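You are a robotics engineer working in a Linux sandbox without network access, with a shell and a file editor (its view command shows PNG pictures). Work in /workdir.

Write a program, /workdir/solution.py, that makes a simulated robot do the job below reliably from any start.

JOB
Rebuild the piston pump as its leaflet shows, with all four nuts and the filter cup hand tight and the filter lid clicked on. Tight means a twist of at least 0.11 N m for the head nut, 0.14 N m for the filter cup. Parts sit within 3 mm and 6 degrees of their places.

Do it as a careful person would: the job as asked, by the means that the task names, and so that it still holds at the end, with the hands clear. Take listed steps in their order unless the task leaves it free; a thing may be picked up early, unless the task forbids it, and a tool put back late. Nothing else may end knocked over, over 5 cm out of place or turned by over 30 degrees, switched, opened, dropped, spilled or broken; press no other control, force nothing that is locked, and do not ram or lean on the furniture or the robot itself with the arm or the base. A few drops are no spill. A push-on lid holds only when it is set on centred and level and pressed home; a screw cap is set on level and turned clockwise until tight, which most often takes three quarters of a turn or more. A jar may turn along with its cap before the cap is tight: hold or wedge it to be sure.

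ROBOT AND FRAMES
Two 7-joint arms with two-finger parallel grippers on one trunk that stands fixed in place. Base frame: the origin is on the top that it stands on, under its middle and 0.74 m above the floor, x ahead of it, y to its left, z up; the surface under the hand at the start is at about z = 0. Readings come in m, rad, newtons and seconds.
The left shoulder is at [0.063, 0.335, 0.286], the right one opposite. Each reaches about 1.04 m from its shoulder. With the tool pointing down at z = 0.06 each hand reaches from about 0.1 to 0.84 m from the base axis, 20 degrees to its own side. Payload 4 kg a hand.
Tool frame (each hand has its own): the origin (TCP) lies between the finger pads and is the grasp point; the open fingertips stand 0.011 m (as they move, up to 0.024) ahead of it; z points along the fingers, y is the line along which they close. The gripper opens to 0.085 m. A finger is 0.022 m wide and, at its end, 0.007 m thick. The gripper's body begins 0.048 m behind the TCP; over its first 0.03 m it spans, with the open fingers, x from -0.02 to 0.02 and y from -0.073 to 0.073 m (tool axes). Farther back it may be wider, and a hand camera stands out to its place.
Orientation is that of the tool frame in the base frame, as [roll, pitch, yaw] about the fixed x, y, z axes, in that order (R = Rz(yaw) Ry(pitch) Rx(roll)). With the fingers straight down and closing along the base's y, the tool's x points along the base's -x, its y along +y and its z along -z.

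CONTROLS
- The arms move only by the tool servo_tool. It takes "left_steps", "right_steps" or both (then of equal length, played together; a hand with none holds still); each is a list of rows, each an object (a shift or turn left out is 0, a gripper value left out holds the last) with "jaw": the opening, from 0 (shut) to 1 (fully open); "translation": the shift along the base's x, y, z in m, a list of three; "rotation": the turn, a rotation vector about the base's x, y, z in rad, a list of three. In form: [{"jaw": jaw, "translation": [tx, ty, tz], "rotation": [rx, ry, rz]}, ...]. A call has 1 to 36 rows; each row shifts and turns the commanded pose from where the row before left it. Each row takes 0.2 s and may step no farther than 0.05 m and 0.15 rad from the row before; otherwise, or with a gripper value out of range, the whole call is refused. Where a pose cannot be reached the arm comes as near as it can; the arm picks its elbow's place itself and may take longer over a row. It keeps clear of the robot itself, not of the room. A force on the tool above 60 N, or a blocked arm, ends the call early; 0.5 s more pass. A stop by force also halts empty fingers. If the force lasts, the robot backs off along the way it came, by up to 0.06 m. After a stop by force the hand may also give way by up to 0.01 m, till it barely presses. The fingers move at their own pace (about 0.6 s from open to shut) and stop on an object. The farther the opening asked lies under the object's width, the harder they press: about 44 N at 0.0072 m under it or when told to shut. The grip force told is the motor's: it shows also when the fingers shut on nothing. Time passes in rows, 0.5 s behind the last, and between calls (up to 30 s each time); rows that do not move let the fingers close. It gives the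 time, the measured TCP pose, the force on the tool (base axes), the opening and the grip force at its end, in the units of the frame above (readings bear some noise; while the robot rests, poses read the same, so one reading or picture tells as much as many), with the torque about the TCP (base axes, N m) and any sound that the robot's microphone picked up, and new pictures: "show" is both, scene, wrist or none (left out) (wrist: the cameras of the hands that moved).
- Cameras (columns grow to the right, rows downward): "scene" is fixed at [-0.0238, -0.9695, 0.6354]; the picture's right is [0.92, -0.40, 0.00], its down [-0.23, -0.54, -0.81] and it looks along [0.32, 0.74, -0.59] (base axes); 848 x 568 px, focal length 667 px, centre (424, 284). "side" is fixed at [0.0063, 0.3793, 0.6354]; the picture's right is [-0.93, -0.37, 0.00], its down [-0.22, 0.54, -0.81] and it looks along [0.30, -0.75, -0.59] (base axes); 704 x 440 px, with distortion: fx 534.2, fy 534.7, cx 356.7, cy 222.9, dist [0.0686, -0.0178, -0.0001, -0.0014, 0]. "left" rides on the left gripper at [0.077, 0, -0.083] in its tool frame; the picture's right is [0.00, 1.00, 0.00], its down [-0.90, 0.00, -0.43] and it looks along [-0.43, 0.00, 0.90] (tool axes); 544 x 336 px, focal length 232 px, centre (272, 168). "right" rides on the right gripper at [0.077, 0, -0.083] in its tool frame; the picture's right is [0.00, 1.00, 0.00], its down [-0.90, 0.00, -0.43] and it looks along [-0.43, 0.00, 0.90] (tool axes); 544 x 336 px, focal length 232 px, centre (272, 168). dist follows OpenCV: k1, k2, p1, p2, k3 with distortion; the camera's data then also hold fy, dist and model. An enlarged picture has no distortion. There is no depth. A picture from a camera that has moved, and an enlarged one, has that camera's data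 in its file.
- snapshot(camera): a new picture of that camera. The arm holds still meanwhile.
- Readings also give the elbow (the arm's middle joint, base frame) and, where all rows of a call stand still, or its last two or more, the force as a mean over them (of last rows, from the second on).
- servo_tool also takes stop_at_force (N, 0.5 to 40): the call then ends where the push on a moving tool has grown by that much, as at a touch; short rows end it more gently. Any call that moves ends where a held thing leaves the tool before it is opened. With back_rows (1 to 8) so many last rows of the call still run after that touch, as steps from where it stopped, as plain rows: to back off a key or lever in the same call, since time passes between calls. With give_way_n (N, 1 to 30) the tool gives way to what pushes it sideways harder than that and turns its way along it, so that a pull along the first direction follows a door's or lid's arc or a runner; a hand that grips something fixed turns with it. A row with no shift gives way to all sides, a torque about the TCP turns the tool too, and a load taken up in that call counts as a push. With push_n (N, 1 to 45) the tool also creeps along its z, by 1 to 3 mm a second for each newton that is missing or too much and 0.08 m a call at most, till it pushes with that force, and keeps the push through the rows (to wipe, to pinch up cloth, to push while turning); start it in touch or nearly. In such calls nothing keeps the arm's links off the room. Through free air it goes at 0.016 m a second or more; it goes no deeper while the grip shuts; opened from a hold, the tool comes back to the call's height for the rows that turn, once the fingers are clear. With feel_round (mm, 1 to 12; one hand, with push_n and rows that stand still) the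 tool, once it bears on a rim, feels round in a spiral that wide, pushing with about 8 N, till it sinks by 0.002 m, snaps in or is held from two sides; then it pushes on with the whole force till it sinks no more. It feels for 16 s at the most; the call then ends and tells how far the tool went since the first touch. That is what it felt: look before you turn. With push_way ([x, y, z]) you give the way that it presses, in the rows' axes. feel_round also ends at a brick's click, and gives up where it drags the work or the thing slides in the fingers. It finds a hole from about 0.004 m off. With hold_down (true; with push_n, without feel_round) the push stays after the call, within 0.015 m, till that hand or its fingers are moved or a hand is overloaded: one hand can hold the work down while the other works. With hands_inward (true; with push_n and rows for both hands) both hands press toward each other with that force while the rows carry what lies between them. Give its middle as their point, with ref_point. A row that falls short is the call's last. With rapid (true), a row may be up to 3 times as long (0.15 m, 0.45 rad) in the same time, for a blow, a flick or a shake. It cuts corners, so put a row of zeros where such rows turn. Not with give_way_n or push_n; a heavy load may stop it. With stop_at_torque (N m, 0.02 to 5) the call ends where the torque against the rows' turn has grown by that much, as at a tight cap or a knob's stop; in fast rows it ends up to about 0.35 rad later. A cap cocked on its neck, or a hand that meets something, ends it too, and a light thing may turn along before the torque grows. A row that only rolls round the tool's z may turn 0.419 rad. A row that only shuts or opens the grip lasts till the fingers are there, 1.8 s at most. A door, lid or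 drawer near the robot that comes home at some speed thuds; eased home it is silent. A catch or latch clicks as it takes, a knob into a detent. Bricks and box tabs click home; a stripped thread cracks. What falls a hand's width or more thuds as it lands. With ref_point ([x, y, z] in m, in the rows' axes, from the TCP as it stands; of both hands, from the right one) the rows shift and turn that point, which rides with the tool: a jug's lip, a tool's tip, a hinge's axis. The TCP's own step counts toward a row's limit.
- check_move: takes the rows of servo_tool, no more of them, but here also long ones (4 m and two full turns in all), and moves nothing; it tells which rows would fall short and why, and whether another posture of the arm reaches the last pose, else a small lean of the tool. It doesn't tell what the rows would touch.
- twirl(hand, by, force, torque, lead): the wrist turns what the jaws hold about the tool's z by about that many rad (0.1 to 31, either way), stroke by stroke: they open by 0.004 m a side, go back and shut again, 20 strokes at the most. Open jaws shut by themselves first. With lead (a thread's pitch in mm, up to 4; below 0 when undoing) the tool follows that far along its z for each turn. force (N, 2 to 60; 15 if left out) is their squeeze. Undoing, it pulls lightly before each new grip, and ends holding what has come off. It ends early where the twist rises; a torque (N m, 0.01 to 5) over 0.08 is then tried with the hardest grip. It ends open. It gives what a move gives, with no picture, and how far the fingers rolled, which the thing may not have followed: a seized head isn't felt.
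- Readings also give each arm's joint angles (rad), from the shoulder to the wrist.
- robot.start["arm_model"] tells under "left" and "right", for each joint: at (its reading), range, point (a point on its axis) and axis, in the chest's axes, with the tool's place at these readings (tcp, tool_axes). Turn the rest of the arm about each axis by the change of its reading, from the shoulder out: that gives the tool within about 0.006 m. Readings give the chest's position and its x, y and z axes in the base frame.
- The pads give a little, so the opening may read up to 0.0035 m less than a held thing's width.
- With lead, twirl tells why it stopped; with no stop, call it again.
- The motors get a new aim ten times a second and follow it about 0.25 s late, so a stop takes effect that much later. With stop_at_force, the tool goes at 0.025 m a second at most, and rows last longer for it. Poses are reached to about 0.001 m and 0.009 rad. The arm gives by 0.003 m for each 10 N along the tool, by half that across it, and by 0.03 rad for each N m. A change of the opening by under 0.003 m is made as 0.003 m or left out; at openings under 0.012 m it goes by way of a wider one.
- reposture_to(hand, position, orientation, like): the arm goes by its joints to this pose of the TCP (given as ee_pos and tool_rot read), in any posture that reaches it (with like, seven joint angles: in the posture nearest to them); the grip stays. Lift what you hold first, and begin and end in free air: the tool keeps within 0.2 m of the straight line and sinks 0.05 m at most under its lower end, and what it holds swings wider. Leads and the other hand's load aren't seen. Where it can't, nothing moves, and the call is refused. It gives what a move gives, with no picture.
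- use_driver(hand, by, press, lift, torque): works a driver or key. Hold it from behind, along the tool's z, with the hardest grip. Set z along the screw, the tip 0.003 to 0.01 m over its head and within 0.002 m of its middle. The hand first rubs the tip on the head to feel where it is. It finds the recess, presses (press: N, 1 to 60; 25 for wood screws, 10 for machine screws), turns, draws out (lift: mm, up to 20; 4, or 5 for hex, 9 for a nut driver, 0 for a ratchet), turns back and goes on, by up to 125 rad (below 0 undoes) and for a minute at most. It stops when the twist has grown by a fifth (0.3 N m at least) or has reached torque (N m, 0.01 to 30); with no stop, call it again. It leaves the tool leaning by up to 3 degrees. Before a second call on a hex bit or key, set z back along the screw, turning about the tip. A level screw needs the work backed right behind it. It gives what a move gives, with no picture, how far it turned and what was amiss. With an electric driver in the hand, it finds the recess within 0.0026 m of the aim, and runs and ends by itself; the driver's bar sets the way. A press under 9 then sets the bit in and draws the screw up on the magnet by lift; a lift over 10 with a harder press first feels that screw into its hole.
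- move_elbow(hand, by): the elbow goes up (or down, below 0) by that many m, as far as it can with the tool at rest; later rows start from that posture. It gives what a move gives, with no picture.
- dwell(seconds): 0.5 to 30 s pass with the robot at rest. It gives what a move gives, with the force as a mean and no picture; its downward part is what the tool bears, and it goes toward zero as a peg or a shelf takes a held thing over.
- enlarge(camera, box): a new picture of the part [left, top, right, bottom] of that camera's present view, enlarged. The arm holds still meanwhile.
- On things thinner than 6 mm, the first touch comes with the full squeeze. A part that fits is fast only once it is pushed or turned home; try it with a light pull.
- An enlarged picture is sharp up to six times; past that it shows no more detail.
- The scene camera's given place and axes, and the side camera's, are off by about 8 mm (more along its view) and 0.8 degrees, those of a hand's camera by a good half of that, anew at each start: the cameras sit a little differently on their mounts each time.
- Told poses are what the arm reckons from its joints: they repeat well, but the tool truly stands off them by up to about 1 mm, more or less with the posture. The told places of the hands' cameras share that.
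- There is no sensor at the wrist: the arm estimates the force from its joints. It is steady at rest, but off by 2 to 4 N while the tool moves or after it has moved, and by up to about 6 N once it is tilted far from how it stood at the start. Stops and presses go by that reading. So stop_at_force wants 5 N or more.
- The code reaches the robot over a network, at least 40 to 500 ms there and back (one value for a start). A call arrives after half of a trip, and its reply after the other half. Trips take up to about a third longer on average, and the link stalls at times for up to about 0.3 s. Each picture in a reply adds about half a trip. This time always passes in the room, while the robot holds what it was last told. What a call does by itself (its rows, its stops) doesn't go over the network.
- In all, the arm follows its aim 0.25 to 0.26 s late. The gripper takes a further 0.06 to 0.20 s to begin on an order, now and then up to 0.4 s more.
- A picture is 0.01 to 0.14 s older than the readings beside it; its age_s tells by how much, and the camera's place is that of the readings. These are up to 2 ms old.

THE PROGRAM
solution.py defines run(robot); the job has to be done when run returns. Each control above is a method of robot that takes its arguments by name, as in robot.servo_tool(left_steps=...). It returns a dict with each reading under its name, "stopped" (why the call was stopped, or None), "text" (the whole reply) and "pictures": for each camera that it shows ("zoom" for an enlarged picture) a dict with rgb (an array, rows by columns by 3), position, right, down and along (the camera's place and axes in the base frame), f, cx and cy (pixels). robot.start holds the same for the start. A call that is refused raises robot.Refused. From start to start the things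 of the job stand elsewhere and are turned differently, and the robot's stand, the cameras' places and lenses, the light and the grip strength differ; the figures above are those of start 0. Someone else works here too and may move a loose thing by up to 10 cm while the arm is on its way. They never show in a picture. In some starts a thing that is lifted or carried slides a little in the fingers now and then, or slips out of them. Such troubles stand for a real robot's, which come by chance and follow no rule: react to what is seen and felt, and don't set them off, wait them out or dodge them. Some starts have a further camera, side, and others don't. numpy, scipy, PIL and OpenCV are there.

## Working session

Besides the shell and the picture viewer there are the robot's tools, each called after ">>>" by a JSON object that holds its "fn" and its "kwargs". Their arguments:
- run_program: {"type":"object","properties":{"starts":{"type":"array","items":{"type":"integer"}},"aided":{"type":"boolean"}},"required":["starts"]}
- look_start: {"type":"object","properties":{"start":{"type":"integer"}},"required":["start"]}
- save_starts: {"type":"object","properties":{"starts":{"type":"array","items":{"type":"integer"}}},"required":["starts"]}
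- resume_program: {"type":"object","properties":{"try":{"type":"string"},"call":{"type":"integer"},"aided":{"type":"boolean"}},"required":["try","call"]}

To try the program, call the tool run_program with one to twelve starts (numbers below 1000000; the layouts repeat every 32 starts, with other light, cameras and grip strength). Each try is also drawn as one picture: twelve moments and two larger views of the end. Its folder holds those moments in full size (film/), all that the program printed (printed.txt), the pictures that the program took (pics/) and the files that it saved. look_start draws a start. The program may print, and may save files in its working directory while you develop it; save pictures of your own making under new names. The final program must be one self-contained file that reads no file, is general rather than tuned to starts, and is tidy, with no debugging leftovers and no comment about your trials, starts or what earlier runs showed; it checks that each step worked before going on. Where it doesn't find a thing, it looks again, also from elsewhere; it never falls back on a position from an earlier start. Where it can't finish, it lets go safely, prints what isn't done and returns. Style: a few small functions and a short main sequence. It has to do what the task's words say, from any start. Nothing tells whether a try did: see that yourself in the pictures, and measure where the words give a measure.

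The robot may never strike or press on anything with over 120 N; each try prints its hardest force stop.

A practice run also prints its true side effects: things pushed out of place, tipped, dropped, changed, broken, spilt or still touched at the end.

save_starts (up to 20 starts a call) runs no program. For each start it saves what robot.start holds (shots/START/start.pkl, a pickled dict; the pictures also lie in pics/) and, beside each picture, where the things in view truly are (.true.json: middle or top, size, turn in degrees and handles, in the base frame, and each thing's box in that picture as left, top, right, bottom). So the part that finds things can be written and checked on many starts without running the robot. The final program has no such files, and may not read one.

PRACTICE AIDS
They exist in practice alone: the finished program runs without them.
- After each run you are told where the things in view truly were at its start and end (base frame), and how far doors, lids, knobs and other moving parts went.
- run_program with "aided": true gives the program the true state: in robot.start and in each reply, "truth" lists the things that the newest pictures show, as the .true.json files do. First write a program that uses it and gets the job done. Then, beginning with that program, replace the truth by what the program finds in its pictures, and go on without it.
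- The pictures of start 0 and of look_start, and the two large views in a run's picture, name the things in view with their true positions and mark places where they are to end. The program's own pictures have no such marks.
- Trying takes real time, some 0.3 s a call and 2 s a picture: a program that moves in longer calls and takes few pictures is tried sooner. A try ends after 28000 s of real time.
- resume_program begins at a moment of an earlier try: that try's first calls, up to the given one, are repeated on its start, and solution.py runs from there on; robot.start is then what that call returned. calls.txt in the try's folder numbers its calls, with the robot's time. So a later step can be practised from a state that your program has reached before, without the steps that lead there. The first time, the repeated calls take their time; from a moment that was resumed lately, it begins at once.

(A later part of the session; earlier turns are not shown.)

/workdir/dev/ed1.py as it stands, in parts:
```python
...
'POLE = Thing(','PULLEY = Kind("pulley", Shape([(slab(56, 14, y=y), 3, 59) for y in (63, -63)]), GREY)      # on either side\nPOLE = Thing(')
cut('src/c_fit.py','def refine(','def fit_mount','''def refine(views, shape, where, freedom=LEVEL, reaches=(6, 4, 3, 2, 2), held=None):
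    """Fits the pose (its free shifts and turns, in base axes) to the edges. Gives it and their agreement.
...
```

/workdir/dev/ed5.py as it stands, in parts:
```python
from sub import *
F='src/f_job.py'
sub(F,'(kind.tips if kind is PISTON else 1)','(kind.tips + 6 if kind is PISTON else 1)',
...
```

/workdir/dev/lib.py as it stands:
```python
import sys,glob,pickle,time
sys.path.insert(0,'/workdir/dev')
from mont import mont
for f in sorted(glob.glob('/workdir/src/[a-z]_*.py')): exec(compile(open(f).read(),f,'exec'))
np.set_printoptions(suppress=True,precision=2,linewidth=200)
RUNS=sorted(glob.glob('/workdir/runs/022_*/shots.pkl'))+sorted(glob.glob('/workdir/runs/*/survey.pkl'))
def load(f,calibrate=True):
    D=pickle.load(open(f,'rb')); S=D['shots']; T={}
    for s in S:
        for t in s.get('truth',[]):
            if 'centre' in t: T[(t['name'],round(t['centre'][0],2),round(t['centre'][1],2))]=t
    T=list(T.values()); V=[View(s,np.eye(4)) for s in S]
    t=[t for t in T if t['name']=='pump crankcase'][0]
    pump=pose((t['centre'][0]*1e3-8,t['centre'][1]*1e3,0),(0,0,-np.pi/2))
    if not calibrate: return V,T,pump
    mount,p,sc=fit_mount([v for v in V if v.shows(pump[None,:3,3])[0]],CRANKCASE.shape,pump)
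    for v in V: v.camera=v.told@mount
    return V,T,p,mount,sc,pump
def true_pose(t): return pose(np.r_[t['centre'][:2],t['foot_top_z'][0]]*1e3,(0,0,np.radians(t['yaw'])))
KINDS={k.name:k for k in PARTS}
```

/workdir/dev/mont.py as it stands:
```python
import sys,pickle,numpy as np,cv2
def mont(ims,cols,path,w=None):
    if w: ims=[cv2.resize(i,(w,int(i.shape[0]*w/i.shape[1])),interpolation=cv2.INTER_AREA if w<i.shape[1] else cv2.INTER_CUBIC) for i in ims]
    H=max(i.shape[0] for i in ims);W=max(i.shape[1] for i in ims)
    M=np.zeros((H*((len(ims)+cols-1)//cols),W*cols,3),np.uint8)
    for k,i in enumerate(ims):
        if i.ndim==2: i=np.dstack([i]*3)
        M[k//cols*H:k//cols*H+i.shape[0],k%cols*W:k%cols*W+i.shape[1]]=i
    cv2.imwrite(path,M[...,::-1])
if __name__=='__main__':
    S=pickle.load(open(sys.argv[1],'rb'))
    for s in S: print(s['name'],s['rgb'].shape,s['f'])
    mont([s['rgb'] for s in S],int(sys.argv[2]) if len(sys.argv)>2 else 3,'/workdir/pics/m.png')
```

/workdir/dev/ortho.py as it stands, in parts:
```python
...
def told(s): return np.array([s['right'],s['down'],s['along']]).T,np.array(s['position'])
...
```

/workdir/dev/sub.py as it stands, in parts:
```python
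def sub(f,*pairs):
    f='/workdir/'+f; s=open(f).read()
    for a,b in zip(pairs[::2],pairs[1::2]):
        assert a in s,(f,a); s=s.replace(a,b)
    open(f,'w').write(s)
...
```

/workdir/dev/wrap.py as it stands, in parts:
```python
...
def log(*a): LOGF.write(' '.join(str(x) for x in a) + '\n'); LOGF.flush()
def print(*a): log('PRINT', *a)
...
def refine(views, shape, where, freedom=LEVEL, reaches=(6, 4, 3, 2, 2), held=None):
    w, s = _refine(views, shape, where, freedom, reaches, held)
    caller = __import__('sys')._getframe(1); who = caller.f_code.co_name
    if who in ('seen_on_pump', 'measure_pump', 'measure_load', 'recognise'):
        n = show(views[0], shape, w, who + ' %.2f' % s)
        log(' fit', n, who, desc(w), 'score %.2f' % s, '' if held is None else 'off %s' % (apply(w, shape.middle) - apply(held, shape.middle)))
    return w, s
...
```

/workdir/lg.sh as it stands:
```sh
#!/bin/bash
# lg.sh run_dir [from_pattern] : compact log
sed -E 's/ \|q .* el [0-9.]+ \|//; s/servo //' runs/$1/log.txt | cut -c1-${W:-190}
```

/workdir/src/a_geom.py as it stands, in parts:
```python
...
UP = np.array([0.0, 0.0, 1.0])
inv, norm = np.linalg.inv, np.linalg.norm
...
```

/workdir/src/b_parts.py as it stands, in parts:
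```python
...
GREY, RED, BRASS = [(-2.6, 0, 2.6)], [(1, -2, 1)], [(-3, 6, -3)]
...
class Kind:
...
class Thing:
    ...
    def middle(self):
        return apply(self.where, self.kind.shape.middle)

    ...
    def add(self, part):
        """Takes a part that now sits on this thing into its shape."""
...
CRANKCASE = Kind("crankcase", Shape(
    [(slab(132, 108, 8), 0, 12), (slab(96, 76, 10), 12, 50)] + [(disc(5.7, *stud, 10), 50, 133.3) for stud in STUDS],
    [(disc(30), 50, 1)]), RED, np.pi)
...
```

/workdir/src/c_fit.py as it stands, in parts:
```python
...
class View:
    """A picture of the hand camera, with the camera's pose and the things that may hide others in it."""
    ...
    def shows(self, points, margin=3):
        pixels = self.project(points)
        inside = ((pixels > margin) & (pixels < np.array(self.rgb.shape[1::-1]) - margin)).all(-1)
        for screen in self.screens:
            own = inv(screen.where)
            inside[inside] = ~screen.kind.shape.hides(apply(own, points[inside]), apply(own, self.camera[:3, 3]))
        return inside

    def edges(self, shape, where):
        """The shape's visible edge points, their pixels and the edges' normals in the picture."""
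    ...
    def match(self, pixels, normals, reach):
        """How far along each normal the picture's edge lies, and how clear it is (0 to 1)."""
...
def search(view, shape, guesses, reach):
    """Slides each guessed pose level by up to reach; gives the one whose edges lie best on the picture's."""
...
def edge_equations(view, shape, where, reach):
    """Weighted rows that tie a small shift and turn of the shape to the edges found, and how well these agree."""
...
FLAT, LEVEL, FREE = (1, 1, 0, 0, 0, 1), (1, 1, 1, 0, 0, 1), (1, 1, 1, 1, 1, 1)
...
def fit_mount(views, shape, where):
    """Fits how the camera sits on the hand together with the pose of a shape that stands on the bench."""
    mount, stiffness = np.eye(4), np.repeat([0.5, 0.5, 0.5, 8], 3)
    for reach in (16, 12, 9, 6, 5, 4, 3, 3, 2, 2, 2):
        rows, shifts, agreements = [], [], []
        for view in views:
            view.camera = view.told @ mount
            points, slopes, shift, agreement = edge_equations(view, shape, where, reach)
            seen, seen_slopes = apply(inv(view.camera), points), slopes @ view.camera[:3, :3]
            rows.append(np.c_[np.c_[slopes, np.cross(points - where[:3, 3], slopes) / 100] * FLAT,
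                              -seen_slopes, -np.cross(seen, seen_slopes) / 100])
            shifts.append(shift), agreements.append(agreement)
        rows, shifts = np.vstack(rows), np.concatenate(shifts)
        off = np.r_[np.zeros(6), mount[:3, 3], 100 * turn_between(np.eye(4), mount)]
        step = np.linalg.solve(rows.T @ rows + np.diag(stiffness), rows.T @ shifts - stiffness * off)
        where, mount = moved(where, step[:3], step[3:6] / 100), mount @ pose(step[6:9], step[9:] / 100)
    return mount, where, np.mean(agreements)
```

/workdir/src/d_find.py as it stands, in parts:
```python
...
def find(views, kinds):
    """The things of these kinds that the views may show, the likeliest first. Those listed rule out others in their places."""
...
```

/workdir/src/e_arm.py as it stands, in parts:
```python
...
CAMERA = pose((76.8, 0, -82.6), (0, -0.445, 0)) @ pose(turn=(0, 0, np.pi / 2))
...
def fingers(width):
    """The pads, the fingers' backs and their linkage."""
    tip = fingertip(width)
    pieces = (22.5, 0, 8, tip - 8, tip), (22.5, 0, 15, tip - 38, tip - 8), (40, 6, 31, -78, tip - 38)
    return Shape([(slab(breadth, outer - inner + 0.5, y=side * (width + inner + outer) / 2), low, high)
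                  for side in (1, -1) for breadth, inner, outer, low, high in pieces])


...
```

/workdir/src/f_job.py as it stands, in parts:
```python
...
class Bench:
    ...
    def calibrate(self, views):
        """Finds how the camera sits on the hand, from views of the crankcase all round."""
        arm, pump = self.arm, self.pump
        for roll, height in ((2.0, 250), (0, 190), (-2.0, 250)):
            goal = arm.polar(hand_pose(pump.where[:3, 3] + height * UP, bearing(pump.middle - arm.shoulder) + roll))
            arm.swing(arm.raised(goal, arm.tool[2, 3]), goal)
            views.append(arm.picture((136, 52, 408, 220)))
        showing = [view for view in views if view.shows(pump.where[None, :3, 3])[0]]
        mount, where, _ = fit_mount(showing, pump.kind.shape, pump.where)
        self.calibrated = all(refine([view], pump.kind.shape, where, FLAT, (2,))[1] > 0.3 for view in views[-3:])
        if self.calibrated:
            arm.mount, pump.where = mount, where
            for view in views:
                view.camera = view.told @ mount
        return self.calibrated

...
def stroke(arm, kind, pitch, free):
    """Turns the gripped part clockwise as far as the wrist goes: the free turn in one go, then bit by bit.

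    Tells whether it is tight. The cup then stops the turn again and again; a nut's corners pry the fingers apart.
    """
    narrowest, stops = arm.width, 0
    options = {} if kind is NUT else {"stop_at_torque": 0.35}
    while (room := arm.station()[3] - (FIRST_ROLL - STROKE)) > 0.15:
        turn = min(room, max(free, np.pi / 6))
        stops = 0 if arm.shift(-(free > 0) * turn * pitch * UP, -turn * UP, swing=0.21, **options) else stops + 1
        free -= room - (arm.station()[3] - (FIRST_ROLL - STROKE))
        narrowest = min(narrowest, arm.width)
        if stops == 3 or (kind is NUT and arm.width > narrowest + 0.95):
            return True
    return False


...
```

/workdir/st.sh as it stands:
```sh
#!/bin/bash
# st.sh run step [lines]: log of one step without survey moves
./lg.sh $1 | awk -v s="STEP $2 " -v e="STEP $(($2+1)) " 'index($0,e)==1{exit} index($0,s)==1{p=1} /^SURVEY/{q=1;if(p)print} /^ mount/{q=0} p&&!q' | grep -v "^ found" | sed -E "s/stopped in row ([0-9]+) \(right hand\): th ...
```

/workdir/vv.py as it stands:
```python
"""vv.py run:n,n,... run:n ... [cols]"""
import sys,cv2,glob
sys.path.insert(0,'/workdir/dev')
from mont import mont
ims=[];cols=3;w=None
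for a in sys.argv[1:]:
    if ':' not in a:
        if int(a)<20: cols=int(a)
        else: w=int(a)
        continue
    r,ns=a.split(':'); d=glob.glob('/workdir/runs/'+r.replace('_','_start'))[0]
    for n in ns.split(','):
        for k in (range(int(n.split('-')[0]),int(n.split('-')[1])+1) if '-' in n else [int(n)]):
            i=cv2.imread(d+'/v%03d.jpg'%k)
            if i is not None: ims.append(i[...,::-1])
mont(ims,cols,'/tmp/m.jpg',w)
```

```bash
cd /workdir; cat runs/032_start85/pics/006_zoom.json; cat >> dev/lib.py <<'EOF'
import json,os
def pics(run):
    out=[]
    for f in sorted(glob.glob('/workdir/runs/%s/pics/*_zoom.png'%run)):
        j=json.load(open(f[:-3]+'json')); j['rgb']=cv2.imread(f)[...,::-1].copy(); j['name']=f; out.append(j)
    return out
EOF
cat > dev/c1.py <<'EOF'
from lib import *
for run in sys.argv[1:]:
    S=pics(run)[:14]; V=[View(s,np.eye(4)) for s in S]
    for v in V:
        v.tool=v.told@inv(CAMERA); v.screens.append(Thing(Kind('f',fingers(85),GREY),v.tool))
    f=find(V[:11],[CRANKCASE]); print(run,[(t.score,t.middle,np.degrees(t.yaw)) for t in f])
    pump=f[0]
    showing=[v for v in V if v.shows(pump.where[None,:3,3])[0]]
    m,w,sc=fit_mount(showing,pump.kind.shape,pump.where); print(m[:3,3],w[:3,3],sc,[refine([v],pump.kind.shape,w,FLAT,(2,))[1] for v in V[-3:]])
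    ims=[]
    for v in V[-3:]:
        im=v.rgb.astype(np.uint8).copy()
        for p in v.edges(pump.kind.shape,w)[1]: cv2.circle(im, tuple((p * 16).round().astype(int).tolist()), 10, (0, 255, 0), -1, cv2.LINE_AA, 4)
        ims.append(im)
    cv2.imwrite('/tmp/%s.jpg'%run,np.hstack(ims)[...,::-1])
EOF
cd dev; python c1.py 032_start85 032_start91 032_start97 032_start98 032_start106 032_start73
```

```text
{"position": [0.07, -0.6969, 0.4822], "right": [-0.9999, -0.0175, 0.0016], "down": [-0.0151, 0.9009, 0.4339], "along": [-0.0091, 0.4339, -0.901], "f": 465.0, "cx": 272.0, "cy": 272.0, "age_s": 0.031}032_start85 [(np.float64(0.3423749551696659), array([337.26, -95.2 ,  23.04]), np.float64(89.48092677033969))]
[-1.64 -1.49  5.19] [335.18 -95.94   0.  ] 0.288505887459884 [np.float64(0.11582524324915427), np.float64(0.5730895970354529), np.float64(0.19743941388195863)]
032_start91 [(np.float64(0.49515839540604517), array([286.2 , -49.15,  23.04]), np.float64(88.60168938787373))]
[1.15 0.25 1.01] [284.57 -51.     0.  ] 0.34575513084939913 [np.float64(0.18234516415640553), np.float64(0.311511842454445), np.float64(0.10208783984294911)]
032_start97 [(np.float64(0.30537121890592783), array([ 331.35, -212.31,   23.04]), np.float64(88.64219503526176))]
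[ 1.43  2.95 -5.5 ] [ 331.35 -208.06    0.  ] 0.5333324953385612 [np.float64(0.25754747868969957), np.float64(0.6554692771705494), np.float64(0.15283522825142573)]
032_start98 [(np.float64(0.4805811719389002), array([ 326.4 , -107.36,   23.04]), np.float64(90.00015904567486))]
[-2.43 -1.34 -0.88] [ 330.33 -105.87    0.  ] 0.6699209506917164 [np.float64(0.694384640299489), np.float64(0.6626890907294904), np.float64(0.7211278016450937)]
032_start106 [(np.float64(0.5787565970425741), array([ 325.81, -106.51,   23.04]), np.float64(89.97240604177416))]
[ 1.48 -1.27 -4.41] [ 329.52 -104.92    0.  ] 0.6848568062225774 [np.float64(0.6810184302921874), np.float64(0.6589684887495267), np.float64(0.7267013391474368)]
032_start73 [(np.float64(0.4828191317534496), array([ 330.07, -149.57,   23.04]), np.float64(90.076681091771))]
[2.28 0.15 0.15] [ 330.5  -154.33    0.  ] 0.6663730326678251 [np.float64(0.6617355901219487), np.float64(0.7036877020706969), np.float64(0.6997982249925391)]
```

```bash
cd /tmp; python -c "
import cv2,numpy as np
cv2.imwrite('/tmp/m.jpg',np.vstack([cv2.imread('/tmp/032_start%d.jpg'%s) for s in (85,91,97)]))"
```

```text
(no output)
```

View /tmp/m.jpg

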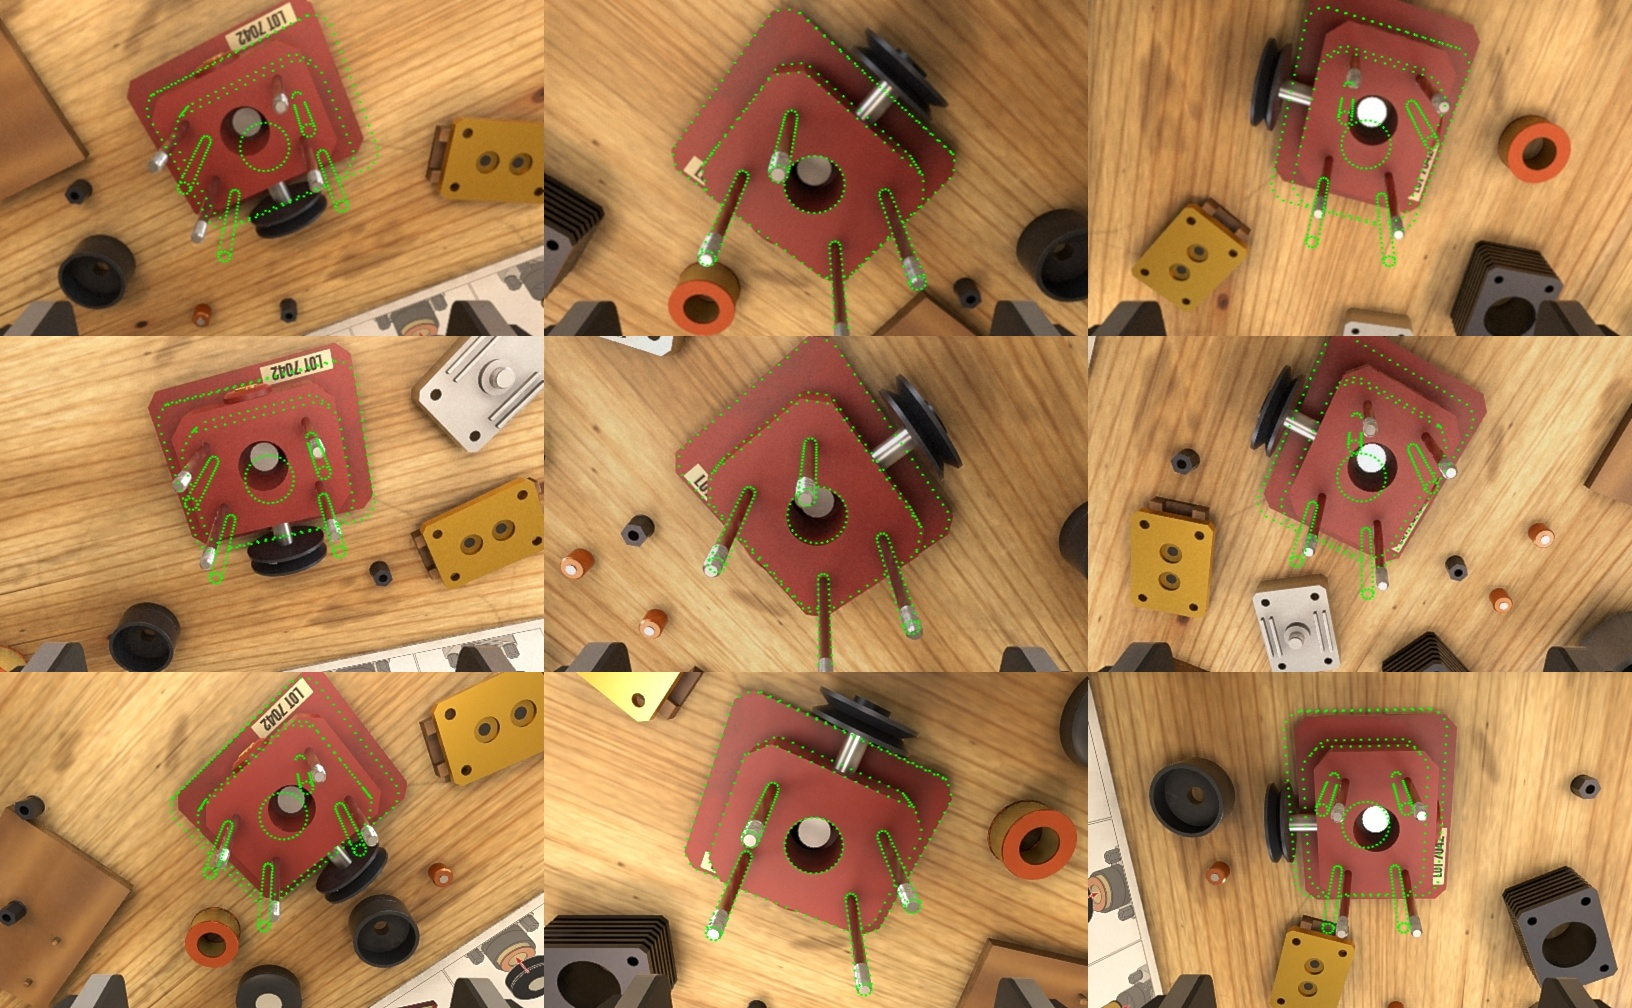

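```bash
cd /workdir/dev; cat sub.py; python - <<'EOF'
from sub import *
sub('c_fit.py','''    for reach in (16, 12, 9, 6, 5, 4, 3, 3, 2, 2, 2):
''','''    for slide, reach in zip((25, 20, 12, 6, 0, 0, 0, 0, 0, 0), (5, 5, 5, 4, 5, 4, 3, 2, 2, 2)):
''','''            points, slopes, shift, agreement = edge_equations(view, shape, where, reach)
            seen, seen_slopes''','''            near = search(view, shape, [where], slide) if slide else where
            points, slopes, shift, agreement = edge_equations(view, shape, near, reach)
            seen, seen_slopes''','''            shifts.append(shift), agreements.append(agreement)
''','''            shifts.append(shift + slopes @ (near - where)[:3, 3])
''','''        rows, shifts, agreements = [], [], []
''','''        rows, shifts = [], []
''','''    return mount, where, np.mean(agreements)''','''    return mount, where''','shift, agreement = edge_equations(view, shape, near','shift, _ = edge_equations(view, shape, near')
sub('f_job.py','mount, where, _ = fit_mount','mount, where = fit_mount','-(free > 0) * turn * pitch * UP','-turn * pitch * (free > 0) * UP')
EOF
sed -i 's/m,w,sc=fit_mount(showing,pump.kind.shape,pump.where); print(m\[:3,3\],w\[:3,3\],sc,/m,w=fit_mount(showing,pump.kind.shape,pump.where); print(m[:3,3],turn_between(np.eye(4),m)*57.3,w[:3,3],np.array([refine([v],pump.kind.shape,w,FLAT,(2,))[1] for v in showing]))#/; s/print(run,\[(t.score,t.middle,np.degrees(t.yaw)) for t in f\])/print(run,"%.2f"%f[0].score,end=" ")/' c1.py; time python c1.py $(cd ../runs; ls -d 032_* 025_* 024_*)
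```

```text
def sub(f,*pairs):
    f='/workdir/'+f; s=open(f).read()
    for a,b in zip(pairs[::2],pairs[1::2]):
        assert a in s,(f,a); s=s.replace(a,b)
    open(f,'w').write(s)
def cut(f,a,b,new):
    f='/workdir/'+f; s=open(f).read(); i=s.index(a); j=s.index(b,i+1) if b else len(s); open(f,'w').write(s[:i]+new+s[j:])
024_start66 0.41 Traceback (most recent call last):
  File "<stdin>", line 2, in <module>
  File "/workdir/dev/sub.py", line 2, in sub
    f='/workdir/'+f; s=open(f).read()
                       ~~~~^^^
FileNotFoundError: [Errno 2] No such file or directory: '/workdir/c_fit.py'
Traceback (most recent call last):
  File "/workdir/dev/c1.py", line 9, in <module>
    m,w=fit_mount(showing,pump.kind.shape,pump.where); print(m[:3,3],turn_between(np.eye(4),m)*57.3,w[:3,3],np.array([refine([v],pump.kind.shape,w,FLAT,(2,))[1] for v in showing]))#[refine([v],pump.kind.shape,w,FLAT,(2,))[1] for v in V[-3:]])
    ^^^
ValueError: too many values to unpack (expected 2)

real	0m1.732s
user	0m1.626s
sys	0m0.131s
```

```bash
cd /workdir/dev; python - <<'EOF'
from sub import *
sub('src/c_fit.py','''    for reach in (16, 12, 9, 6, 5, 4, 3, 3, 2, 2, 2):
''','''    for slide, reach in zip((25, 20, 12, 6, 0, 0, 0, 0, 0, 0), (5, 5, 5, 4, 5, 4, 3, 2, 2, 2)):
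''','''            points, slopes, shift, agreement = edge_equations(view, shape, where, reach)
            seen, seen_slopes''','''            near = search(view, shape, [where], slide) if slide else where
            points, slopes, shift, agreement = edge_equations(view, shape, near, reach)
            seen, seen_slopes''','''            shifts.append(shift), agreements.append(agreement)
''','''            shifts.append(shift + slopes @ (near - where)[:3, 3])
''','''        rows, shifts, agreements = [], [], []
''','''        rows, shifts = [], []
''','''    return mount, where, np.mean(agreements)''','''    return mount, where''','shift, agreement = edge_equations(view, shape, near','shift, _ = edge_equations(view, shape, near')
sub('src/f_job.py','mount, where, _ = fit_mount','mount, where = fit_mount','-(free > 0) * turn * pitch * UP','-turn * pitch * (free > 0) * UP')
EOF
time python c1.py $(cd ../runs; ls -d 032_* 025_* 024_*)
```

```text
024_start66 0.41 [ 1.6  -5.08  4.93] [-0.08  0.47 -0.13] [ 331.31 -104.38    0.  ] [0.71 0.71 0.67 0.68 0.71 0.73]
024_start67 0.59 [ 1.83 -3.1  -4.2 ] [-0.18  0.03  0.08] [280.98 -54.1    0.  ] [0.73 0.71 0.63 0.67 0.71 0.69]
024_start72 0.43 [ 2.55 -0.86  3.38] [ 0.17 -0.05 -0.08] [280.02 -55.47   0.  ] [0.63 0.64 0.58 0.62 0.63 0.63]
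024_start74 0.63 [-3.88  0.84 -0.59] [0.1  0.39 0.27] [ 330.06 -104.96    0.  ] [0.7  0.71 0.64 0.62 0.67 0.68]
025_start66 0.40 [ 1.83 -5.1   4.73] [-0.09  0.43 -0.14] [ 331.36 -104.29    0.  ] [0.74 0.72 0.67 0.69 0.71 0.74]
025_start67 0.66 [ 1.7  -2.65 -4.81] [-0.13  0.07  0.09] [280.86 -53.98   0.  ] [0.74 0.61 0.62 0.67 0.73 0.71]
025_start69 0.33 [1.23 3.8  2.77] [ 0.12  0.47 -0.04] [ 328.95 -203.89    0.  ] [0.55 0.68 0.61 0.55 0.44 0.59 0.61 0.64]
025_start72 0.59 [ 2.62 -0.5   3.52] [ 0.22 -0.06 -0.1 ] [279.94 -55.48   0.  ] [0.65 0.65 0.57 0.63 0.63 0.63]
025_start74 0.65 [-3.87  0.91 -0.56] [0.11 0.38 0.29] [ 330.09 -104.97    0.  ] [0.7  0.72 0.66 0.62 0.68 0.68]
025_start75 0.34 [ 0.43  1.18 -3.89] [-0.03 -0.69 -0.02] [280.86 -53.31   0.  ] [0.6  0.6  0.56 0.58 0.63 0.63]
032_start106 0.58 [ 1.48 -1.27 -4.41] [ 0.15 -0.03 -0.04] [ 329.52 -104.92    0.  ] [0.74 0.74 0.68 0.58 0.68 0.66 0.73]
032_start73 0.48 [2.28 0.15 0.15] [-0.17  0.29  0.07] [ 330.5  -154.33    0.  ] [0.71 0.71 0.64 0.54 0.66 0.7  0.7 ]
032_start78 0.35 [-1.66  0.34  7.2 ] [-0.03 -0.32 -0.16] [280.23 -54.04   0.  ] [0.7  0.71 0.61 0.64 0.7  0.7 ]
032_start84 0.43 [ 0.32 -4.16 -1.39] [ 0.03  0.35 -0.01] [ 328.96 -404.48    0.  ] [0.78 0.78 0.72 0.7  0.57 0.69 0.71 0.72]
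032_start85 0.34 [1.64 6.4  9.87] [-0.04  0.21  0.15] [ 330.35 -103.51    0.  ] [0.65 0.61 0.6  0.64 0.64]
032_start90 0.54 [-2.98 -2.45  4.73] [-0.25  0.19 -0.38] [ 329.41 -405.61    0.  ] [0.6  0.71 0.64 0.62 0.34 0.63 0.62 0.55]
032_start91 0.50 [0.04 4.28 8.81] [-0.17  0.06 -0.67] [280.23 -54.65   0.  ] [0.69 0.65 0.61 0.65 0.67 0.67]
032_start92 0.47 [-0.28 -0.14 -9.08] [ 0.14 -0.29  0.06] [ 280.49 -456.24    0.  ] [0.65 0.7  0.62 0.63 0.64 0.65 0.62]
032_start96 0.59 [-1.49  4.18  5.3 ] [ 0.45 -0.01 -0.36] [ 329.94 -304.17    0.  ] [0.71 0.67 0.62 0.65 0.61 0.64 0.64]
032_start97 0.31 [-3.78  3.49 -4.78] [ 0.4  -0.41 -0.5 ] [ 328.99 -204.5     0.  ] [0.63 0.72 0.66 0.61 0.47 0.67 0.64 0.68]
032_start98 0.48 [-2.43 -1.35 -0.88] [0.39 0.36 0.08] [ 330.33 -105.87    0.  ] [0.63 0.68 0.63 0.7  0.66 0.72]
032_start99 0.67 [ 6.78  2.12 -2.17] [ 0.16 -0.38  0.13] [280.87 -55.61   0.  ] [0.75 0.73 0.62 0.64 0.73 0.69]
real	0m38.511s
user	0m36.640s
sys	0m0.752s
```

```bash
cd /workdir/dev; cat > c2.py <<'EOF'
from lib import *
for run in sys.argv[1:]:
    S=pics(run)[:11]; V=[View(s,np.eye(4)) for s in S]
    for v in V:
        v.tool=v.told@inv(CAMERA); v.screens.append(Thing(Kind('f',fingers(85),GREY),v.tool))
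    t=time.time(); f=sorted((t for v in V for t in find([v],[CRANKCASE])),key=lambda t:-t.score); print(run,*['%.2f@%.0f,%.0f,%.0f'%(t.score,*t.middle[:2],np.degrees(t.yaw)) for t in f],'%.1f'%(time.time()-t))
EOF
python c2.py $(cd ../runs; ls -d 032_* 025_*); cd ..; W=170 ./st.sh 032_start92 1 90
```

```text
025_start66 0.57@328,-100,89 0.55@327,-105,89 3.3
025_start67 0.69@277,-54,90 0.66@277,-55,90 0.58@277,-57,90 3.2
025_start69 0.66@334,-199,90 0.62@331,-198,90 0.54@326,-199,90 3.2
025_start72 0.59@278,-53,90 0.59@278,-55,90 3.0
025_start74 0.70@330,-105,90 0.64@330,-105,90 3.1
025_start75 0.54@284,-55,90 0.51@283,-59,90 3.2
032_start106 0.67@326,-106,90 0.63@326,-107,90 3.2
032_start73 0.70@330,-149,90 0.68@333,-150,90 0.63@327,-151,90 0.62@325,-153,89 3.4
032_start78 0.58@284,-55,90 0.51@286,-54,90 3.2
032_start84 0.78@329,-399,90 0.73@325,-400,90 0.69@323,-404,90 3.4
032_start85 0.50@333,-94,89 0.50@338,-95,90 3.3
032_start90 0.65@330,-407,90 0.58@330,-408,90 0.58@330,-409,89 3.3
032_start91 0.59@289,-50,89 0.50@286,-49,89 3.2
032_start92 0.55@276,-456,90 0.54@274,-454,90 0.54@279,-457,90 0.48@277,-457,90 3.5
032_start96 0.69@332,-305,90 0.63@332,-306,90 0.60@333,-307,90 0.58@332,-306,89 3.4
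032_start97 0.59@328,-214,90 0.54@334,-209,90 0.52@331,-212,89 3.3
032_start98 0.67@326,-107,90 0.61@327,-110,90 3.3
032_start99 0.69@279,-53,90 0.67@277,-53,91 3.2
STEP 1 piston call 55 real 205
 #57 110.2 6 [ 104.3 -452.2 167.9] F [0.4, 0.7, -0.6] Mz 0.04 w 49.6 0.0
 #58 112.2 1 sf14 [ 104.1 -453. 134.6] F [-1.5, 0.3, 0.8] Mz 0.15 w 49.6 0.2
 fit hover piston [ 104.9 -452.14 -0. ] yaw 3.9 tilt [0. 0.] moved [ 1.24 -2.32 -0. ] score 0.48 SIDE 0 ['0.48', '0.11']
 fit 8 recognise [ 105. -452.48 0.5 ] yaw 4.2 tilt [0. 0.] score 0.50 
 #61 114.3 2 [ 106.6 -453. 100.2] F [-0.4, 0.3, 1.1] Mz 0.05 w 49.6 0.0
 #62 116.1 6 sf8 [ 106.3 -453.2 74.7] F [-1.2, 0.4, 0.0] Mz 0.13 w 49.6 0.2
 #63 117.5 2 [ 106.2 -453.1 74.8] F [-1.7, 0.3, 0.6] Mz 0.12 w 37.6 40.4
 #64 118.8 3 [ 106.1 -453.6 115. ] F [-0.4, -0.1, -2.0] Mz -0.09 w 37.6 40.4
 #66 122.0 8 [ 279.3 -408.4 224.8] F [-0.8, 0.1, -1.0] Mz 0.11 w 37.6 41.4
 fit 9 measure_load [ 279.4 -408.23 150.06] yaw 90.2 tilt [0.01 0.17] score 0.33 off [0.12 0.32 0.44]
 fit 10 measure_load [ 279.41 -408.24 150.04] yaw 90.2 tilt [0.01 0.17] score 0.32 off [0.12 0.31 0.43]
PRINT Trouble: the piston was not recognised in the fingers.
 #69 123.4 1 [ 280.5 -407.9 223.1] F [-0.7, 1.1, -0.4] Mz 0.17 w 37.6 42.0
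 fit 11 measure_load [ 280.77 -407.97 148.91] yaw 90.2 tilt [0.02 0.14] score 0.32 off [0.12 0.32 0.45]
 fit 12 measure_load [ 280.78 -407.98 148.89] yaw 90.2 tilt [0.01 0.14] score 0.31 off [0.12 0.31 0.43]
PRINT Trouble: the piston was not recognised in the fingers.
 fit 13 measure_load [ 280.83 -408.09 148.99] yaw 90.2 tilt [-0. 0.15] score 0.31 off [0.12 0.32 0.44]
 fit 14 measure_load [ 280.83 -408.1 148.98] yaw 90.2 tilt [-0.01 0.14] score 0.31 off [0.12 0.31 0.43]
 #74 133.6 36 [ 502.7 -275.5 253.4] F [0.2, -0.3, -1.0] Mz -0.07 w 37.6 40.2
 #75 135.6 7 [ 439.9 -172.7 253. ] F [1.7, -1.0, 0.8] Mz -0.25 w 37.6 40.8
 #76 144.5 5 sf14 [ 440.7 -172.7 45.5] F [-0.6, -0.6, 1.6] Mz 0.25 w 37.2 40.5
 fit 15 measure_load [ 440.61 -247.66 43.72] yaw -172.7 tilt [ 0.04 57.3 ] score 0.28 off [ 0.11 0.37 -0.31]
 fit 16 measure_load [ 440.61 -247.65 43.71] yaw -170.0 tilt [ 0.04 57.3 ] score 0.29 off [ 0.12 0.38 -0.33]
 #78 148.9 15 sf9 [ 440.9 -172.3 21.8] F [1.1, -0.7, 2.1] Mz 0.0 w 37.2 40.5 STOP15 force
 #79 150.1 2 [ 440.9 -172.3 21.7] F [1.1, -0.6, 1.2] Mz 0.0 w 46.0 0.0
 #80 152.1 7 [ 440.9 -172.6 82.1] F [-0.7, -1.7, 0.3] Mz -0.16 w 46.0 0.1
SURVEY
 mount [-0.28 -0.14 -9.08] [ 2.44 -4.99 1.01] pump [ 280.23 -456.6 -0. ] yaw 89.9 tilt [0. 0.]
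 #106 226.2 36 [ 518.5 -548.3 272.2] F [0.8, -1.7, 0.2] Mz -0.06 w 50.0 0.1
 #107 230.7 19 [ 440.7 -166.7 221.7] F [1.0, -1.0, 0.8] Mz -0.24 w 50.0 0.0
 #108 236.9 3 sf14 [ 441. -167.2 84.4] F [-0.8, 0.6, 1.9] Mz 0.25 w 50.0 0.1
 fit hover piston [ 440.09 -247.64 18.85] yaw 179.1 tilt [ 0.86 57.29] moved [-0.14 -0.42 -0. ] score 0.48 SIDE 1 ['0.14', '0.48']
 fit 17 recognise [ 440.14 -246.96 20.79] yaw 179.1 tilt [ 0.88 57.29] score 0.52 
 #111 238.9 2 [ 441.7 -166.1 50.1] F [0.6, -1.6, 0.8] Mz -0.14 w 50.0 0.0
 #112 241.4 6 sf8 [ 440.8 -165.2 25. ] F [0.3, -0.9, 0.1] Mz 0.03 w 50.0 0.1
 #113 242.7 2 [ 440.8 -165.1 25.1] F [-0.2, -0.5, 0.5] Mz 0.08 w 37.2 40.6
 #114 243.9 3 [ 440.5 -165.7 65.2] F [0.9, -1.5, -1.6] Mz -0.28 w 37.2 40.7
 #116 252.0 36 [ 411.5 -438.3 229.5] F [-0.5, -0.5, -1.5] Mz 0.03 w 37.2 40.6
 #117 254.6 10 [ 279.7 -412.9 230.9] F [-0.4, -0.6, -1.6] Mz 0.0 w 37.2 40.5
 fit 18 measure_load [ 279.94 -407.7 148.36] yaw 89.9 tilt [-0.09 0. ] score 0.46 off [0.21 0.08 0.18]
 fit 19 measure_load [ 279.94 -407.7 148.36] yaw 89.9 tilt [-0.09 0. ] score 0.46 off [0.21 0.08 0.18]
 fit 20 measure_pump [ 280.17 -457.85 -0. ] yaw 90.2 tilt [0. 0.] score 0.74 
 #120 256.4 2 [ 279.9 -463.1 230.9] F [-1.7, 0.9, -1.6] Mz 0.0 w 37.2 40.3
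 #121 260.6 4 sf10 [ 280.1 -462.9 140.9] F [-1.0, 0.5, -0.3] Mz 0.12 w 37.2 40.4
 fit 21 measure_load [ 280.13 -457.69 58.26] yaw 90.4 tilt [-0.03 0.04] score 0.49 off [0.13 0.07 0.17]
 fit 22 measure_load [ 280.13 -457.69 58.25] yaw 90.4 tilt [-0.03 0.04] score 0.49 off [0.13 0.07 0.17]
 #123 263.4 9 sf7 [ 280.4 -462.8 132.1] F [-1.8, -0.3, -1.1] Mz 0.09 w 37.2 41.1
 #124 264.7 3 sf7 [ 280.3 -462.6 129.9] F [-0.7, 0.1, 0.1] Mz 0.17 w 37.2 41.2
 fit 23 measure_load [ 280.4 -457.49 47.14] yaw 90.4 tilt [-0.03 0.04] score 0.50 off [0.11 0.08 0.18]
 fit 24 measure_load [ 280.41 -457.6 44.23] yaw 90.4 tilt [-0.11 -0.27] score 0.23 off [ 0.05 -0.3 -2.73]
 #126 266.3 2 [ 280.4 -462.7 130.1] F [-0.7, 0.1, 0.8] Mz 0.16 w 46.0 0.0
 #127 267.1 1 [ 280.4 -462.7 130. ] F [-0.7, 0.1, 0.7] Mz 0.16 w 46.0 0.2
 fit 25 measure_pump [ 280.31 -457.56 -0. ] yaw 90.1 tilt [0. 0.] score 0.58 
 fit 26 seen_on_pump [ 280.48 -462.34 30.55] yaw 90.5 tilt [0. 0.] score 0.77 
 #130 273.5 26 [ 280.3 -457.4 171.8] F [-1.3, -2.3, -0.2] Mz 0.01 w 46.0 0.1
 #131 275.8 1 sf14 [ 280.4 -457.7 130.5] F [-0.7, -0.7, 2.0] Mz 0.3 w 46.0 0.0
 fit 27 measure_pump [ 280.24 -456.37 -0. ] yaw 89.8 tilt [0. 0.] score 0.58 
 fit 28 seen_on_pump [ 280.09 -457.15 24.51] yaw 90.4 tilt [0. 0.] score 0.87 
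```

```bash
cd /workdir; python vv.py 032_92:8,9,15,18,21,26 3 544
```

```text
(no output)
```

View /tmp/m.jpg

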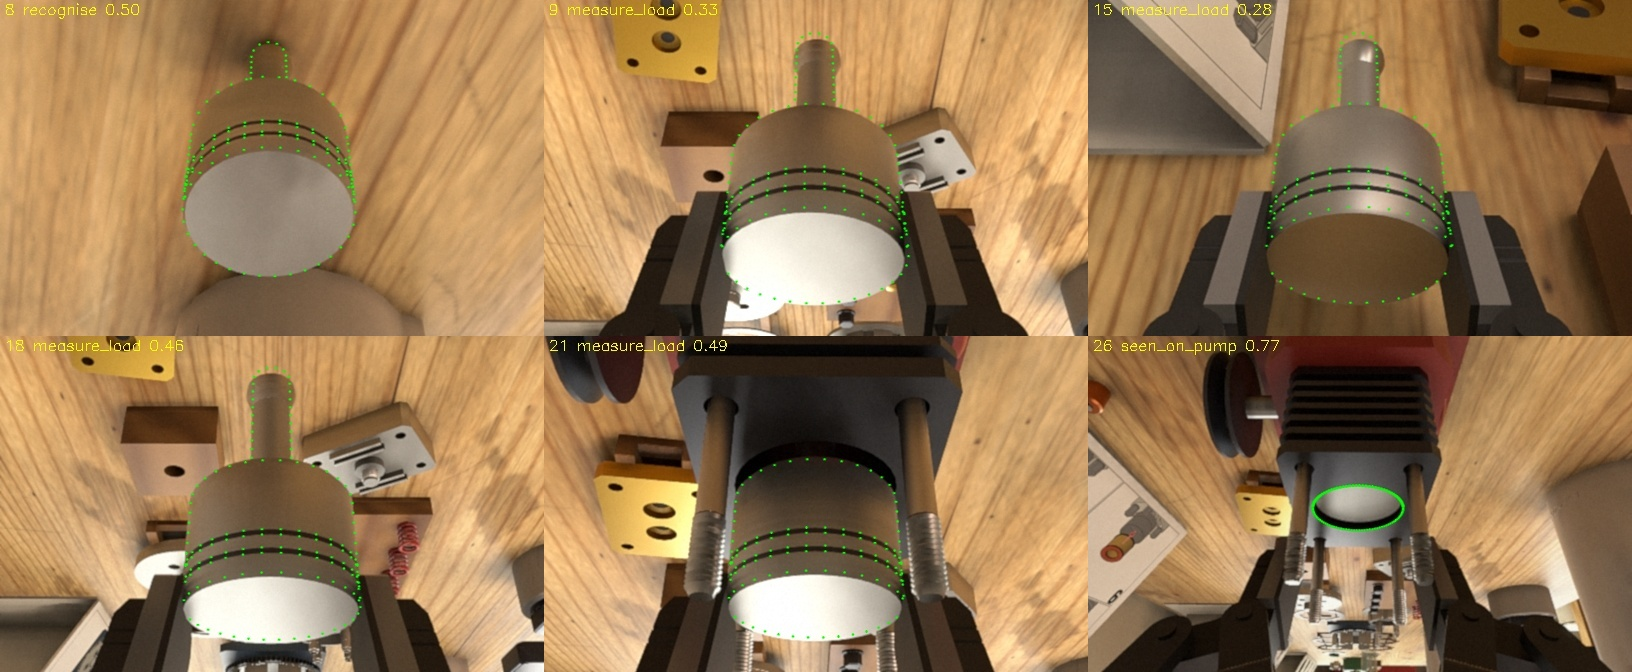

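```bash
cd /workdir; ls dev; cat > dev/sc.py <<'EOF'
import sys,glob,re,collections,numpy as np
A=collections.defaultdict(list)
for f in sorted(sum((glob.glob('/workdir/runs/%s*/log.txt'%r) for r in sys.argv[1:]),[])):
    step='';seen=set()
    for l in open(f):
        if l.startswith('STEP'): step=' '.join(l.split()[2:-4]); seen=set()
        m=re.match(r' fit \d+ (\w+) .*score ([\d.]+)',l)
        if m and (m[1] not in seen): A[step,m[1]].append(float(m[2])); seen.add(m[1])
for k,v in sorted(A.items(),key=lambda kv:kv[0][::-1]): print('%-16s %-13s'%k,len(v),*['%.2f'%x for x in sorted(v)[:6]],'med %.2f'%np.median(v))
EOF
python dev/sc.py 032; W=170 ./st.sh 032_start96 2 70
```

```text
c1.py
c2.py
c3.py
cov.py
d1.py
d2.py
d3.py
e1.py
e2.py
e3.py
e4.py
ed1.py
ed2.py
ed3.py
ed4.py
ed5.py
ed6.py
f1.py
f2.py
g1.py
g2.py
lib.py
mont.py
o2.py
ortho.py
p1.py
p2.py
p3.py
s1.py
s2.py
shapefit.py
state15.py
sub.py
t1.py
t1main.py
t2main.py
t3main.py
t4main.py
wrap.py
x1.py
x2.py
xlib.py
cylinder head    measure_load  7 0.59 0.63 0.66 0.69 0.72 0.72 med 0.69
disc valve       measure_load  17 0.63 0.65 0.66 0.67 0.69 0.69 med 0.72
finned cylinder  measure_load  9 0.67 0.69 0.73 0.74 0.74 0.78 med 0.74
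head nut         measure_load  7 0.58 0.62 0.62 0.63 0.66 0.69 med 0.63
piston           measure_load  9 0.33 0.40 0.41 0.44 0.45 0.55 med 0.45
valve plate      measure_load  9 0.60 0.63 0.68 0.70 0.71 0.74 med 0.71
cylinder head    measure_pump  7 0.48 0.54 0.54 0.57 0.59 0.62 med 0.57
disc valve       measure_pump  17 0.52 0.53 0.55 0.56 0.56 0.57 med 0.60
finned cylinder  measure_pump  9 0.61 0.66 0.67 0.68 0.70 0.70 med 0.70
head nut         measure_pump  7 0.54 0.55 0.57 0.58 0.59 0.59 med 0.58
piston           measure_pump  9 0.58 0.60 0.65 0.68 0.68 0.68 med 0.68
valve plate      measure_pump  9 0.57 0.57 0.59 0.62 0.62 0.64 med 0.62
cylinder head    recognise     7 0.71 0.71 0.72 0.74 0.75 0.76 med 0.74
disc valve       recognise     17 0.64 0.65 0.68 0.70 0.72 0.73 med 0.77
finned cylinder  recognise     9 0.81 0.81 0.82 0.84 0.84 0.85 med 0.84
head nut         recognise     7 0.72 0.74 0.75 0.76 0.78 0.79 med 0.76
piston           recognise     9 0.49 0.50 0.50 0.54 0.54 0.55 med 0.54
valve plate      recognise     9 0.84 0.84 0.85 0.85 0.85 0.86 med 0.85
cylinder head    seen_on_pump  7 0.59 0.67 0.68 0.70 0.72 0.75 med 0.70
disc valve       seen_on_pump  16 0.46 0.64 0.66 0.66 0.66 0.67 med 0.70
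finned cylinder  seen_on_pump  9 0.75 0.75 0.81 0.82 0.82 0.83 med 0.82
head nut         seen_on_pump  7 0.68 0.71 0.72 0.72 0.73 0.75 med 0.72
piston           seen_on_pump  9 0.74 0.77 0.77 0.82 0.82 0.83 med 0.82
valve plate      seen_on_pump  9 0.67 0.67 0.69 0.81 0.81 0.83 med 0.81
STEP 2 valve plate call 79 real 198
 #81 137.4 5 [ 383.8 -164.3 167.7] F [-0.6, -0.8, -0.3] Mz 0.15 w 68.0 0.0
 #82 141.1 2 sf14 [ 384.4 -165.4 92.1] F [-1.8, 1.6, -0.2] Mz 0.08 w 68.0 0.0
 fit hover valve plate [ 383.9 -164.76 11.5 ] yaw 101.1 tilt [0. 0.] moved [ 0.04 -0.08 0. ] score 0.88 SIDE 0 []
 fit 17 recognise [ 383.91 -164.82 11.29] yaw 101.1 tilt [0. 0.] score 0.89 
 #85 142.7 2 [ 383.6 -165. 58.2] F [-1.1, 1.7, 1.8] Mz 0.11 w 68.0 0.1
 #86 144.6 6 sf8 [ 383.3 -165.4 33.1] F [-1.1, 2.2, -0.5] Mz -0.07 w 68.0 0.0
 #87 145.8 2 [ 383.3 -165.4 33.2] F [-0.6, 2.0, -0.1] Mz -0.11 w 56.1 34.9
 #88 147.0 3 [ 382.9 -164.7 73.4] F [-0.3, 0.7, -2.3] Mz 0.1 w 56.1 35.1
 #90 148.7 8 [ 381.7 -219. 173.3] F [-0.2, 0.6, -0.5] Mz 0.2 w 44.1 0.0 heard: thud stopped in row 5 (right hand): the held thing left the tool; the commanded pose is
PRINT Trouble: the valve plate left the fingers.
SURVEY
 mount [-1.49 4.19 5.3 ] [ 7.94 -0.24 -6.28] pump [ 329.45 -305.01 0. ] yaw 89.9 tilt [0. 0.]
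 #116 214.1 26 [ 300.9 -179.6 161.9] F [-0.7, -0.7, 0.5] Mz 0.21 w 68.5 0.0
 #117 218.0 2 sf14 [ 300.6 -179. 81.3] F [0.5, 0.2, 0.0] Mz 0.27 w 68.5 0.1
 fit hover valve plate [ 301.8 -178.96 0. ] yaw 102.2 tilt [0. 0.] moved [0.87 0.04 0. ] score 0.69 SIDE 0 []
 fit 18 recognise [ 301.83 -179.12 -0.51] yaw 102.2 tilt [0. 0.] score 0.74 
 #120 219.8 2 [ 301.8 -180.4 45.9] F [1.3, 0.7, 0.8] Mz 0.12 w 68.5 0.0
 #121 221.6 6 sf8 [ 301.8 -179.4 21.2] F [-1.1, 1.1, 1.3] Mz 0.03 w 68.5 0.1
 #122 223.0 2 [ 302. -179.4 21.2] F [-0.8, 1.1, 3.1] Mz 0.0 w 56.1 35.2
 #123 224.3 3 [ 302. -179.6 60.7] F [-0.4, 2.0, -2.2] Mz 0.06 w 56.1 34.7
 #125 227.5 8 [ 328. -355.1 172.2] F [-0.6, 0.2, -2.0] Mz -0.01 w 56.1 35.4
 fit 19 measure_load [ 328.48 -354.51 150.57] yaw 90.1 tilt [ 0.46 -0.2 ] score 0.63 off [ 0.05 -0.05 -0.21]
 fit 20 measure_pump [ 329.98 -305.23 0. ] yaw 90.1 tilt [0. 0.] score 0.57 
 #128 230.0 2 [ 329.2 -306. 171.1] F [0.8, 0.7, -2.2] Mz 0.05 w 56.1 34.6
 #129 231.1 1 sf10 [ 329.1 -306.1 160. ] F [0.1, 1.0, -1.8] Mz 0.17 w 56.1 34.8
 fit 21 measure_load [ 329.68 -305.47 138.63] yaw 90.0 tilt [0.04 0.17] score 0.65 off [ 0.06 -0.07 -0.19]
 #131 233.8 9 sf7 [ 329.4 -306. 151.9] F [0.3, -0.6, -1.5] Mz 0.26 w 56.1 35.3
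 #132 235.8 7 sf12 [ 329.6 -305.8 118.1] F [0.4, 1.3, -1.1] Mz 0.14 w 56.1 34.6
 #133 237.7 6 sf7 [ 329.4 -305.8 115.5] F [-1.3, -0.2, -1.9] Mz 0.15 w 56.1 34.5 STOP6 force
 fit 22 measure_load [ 330.15 -305.25 94.28] yaw 90.0 tilt [0.03 0.18] score 0.60 off [ 0.03 -0.1 -0.11]
 #135 239.3 2 [ 329.6 -305.8 115.6] F [-1.2, -0.4, 0.1] Mz 0.11 w 65.5 0.0
 #136 240.7 4 [ 329.2 -305.9 209.2] F [-0.1, 1.9, -1.3] Mz 0.18 w 65.5 0.1
 fit 23 measure_pump [ 330.28 -304.98 0. ] yaw 90.3 tilt [0. 0.] score 0.52 
 fit 24 seen_on_pump [ 330.25 -305.05 93.59] yaw 89.9 tilt [0. 0.] score 0.67 
```

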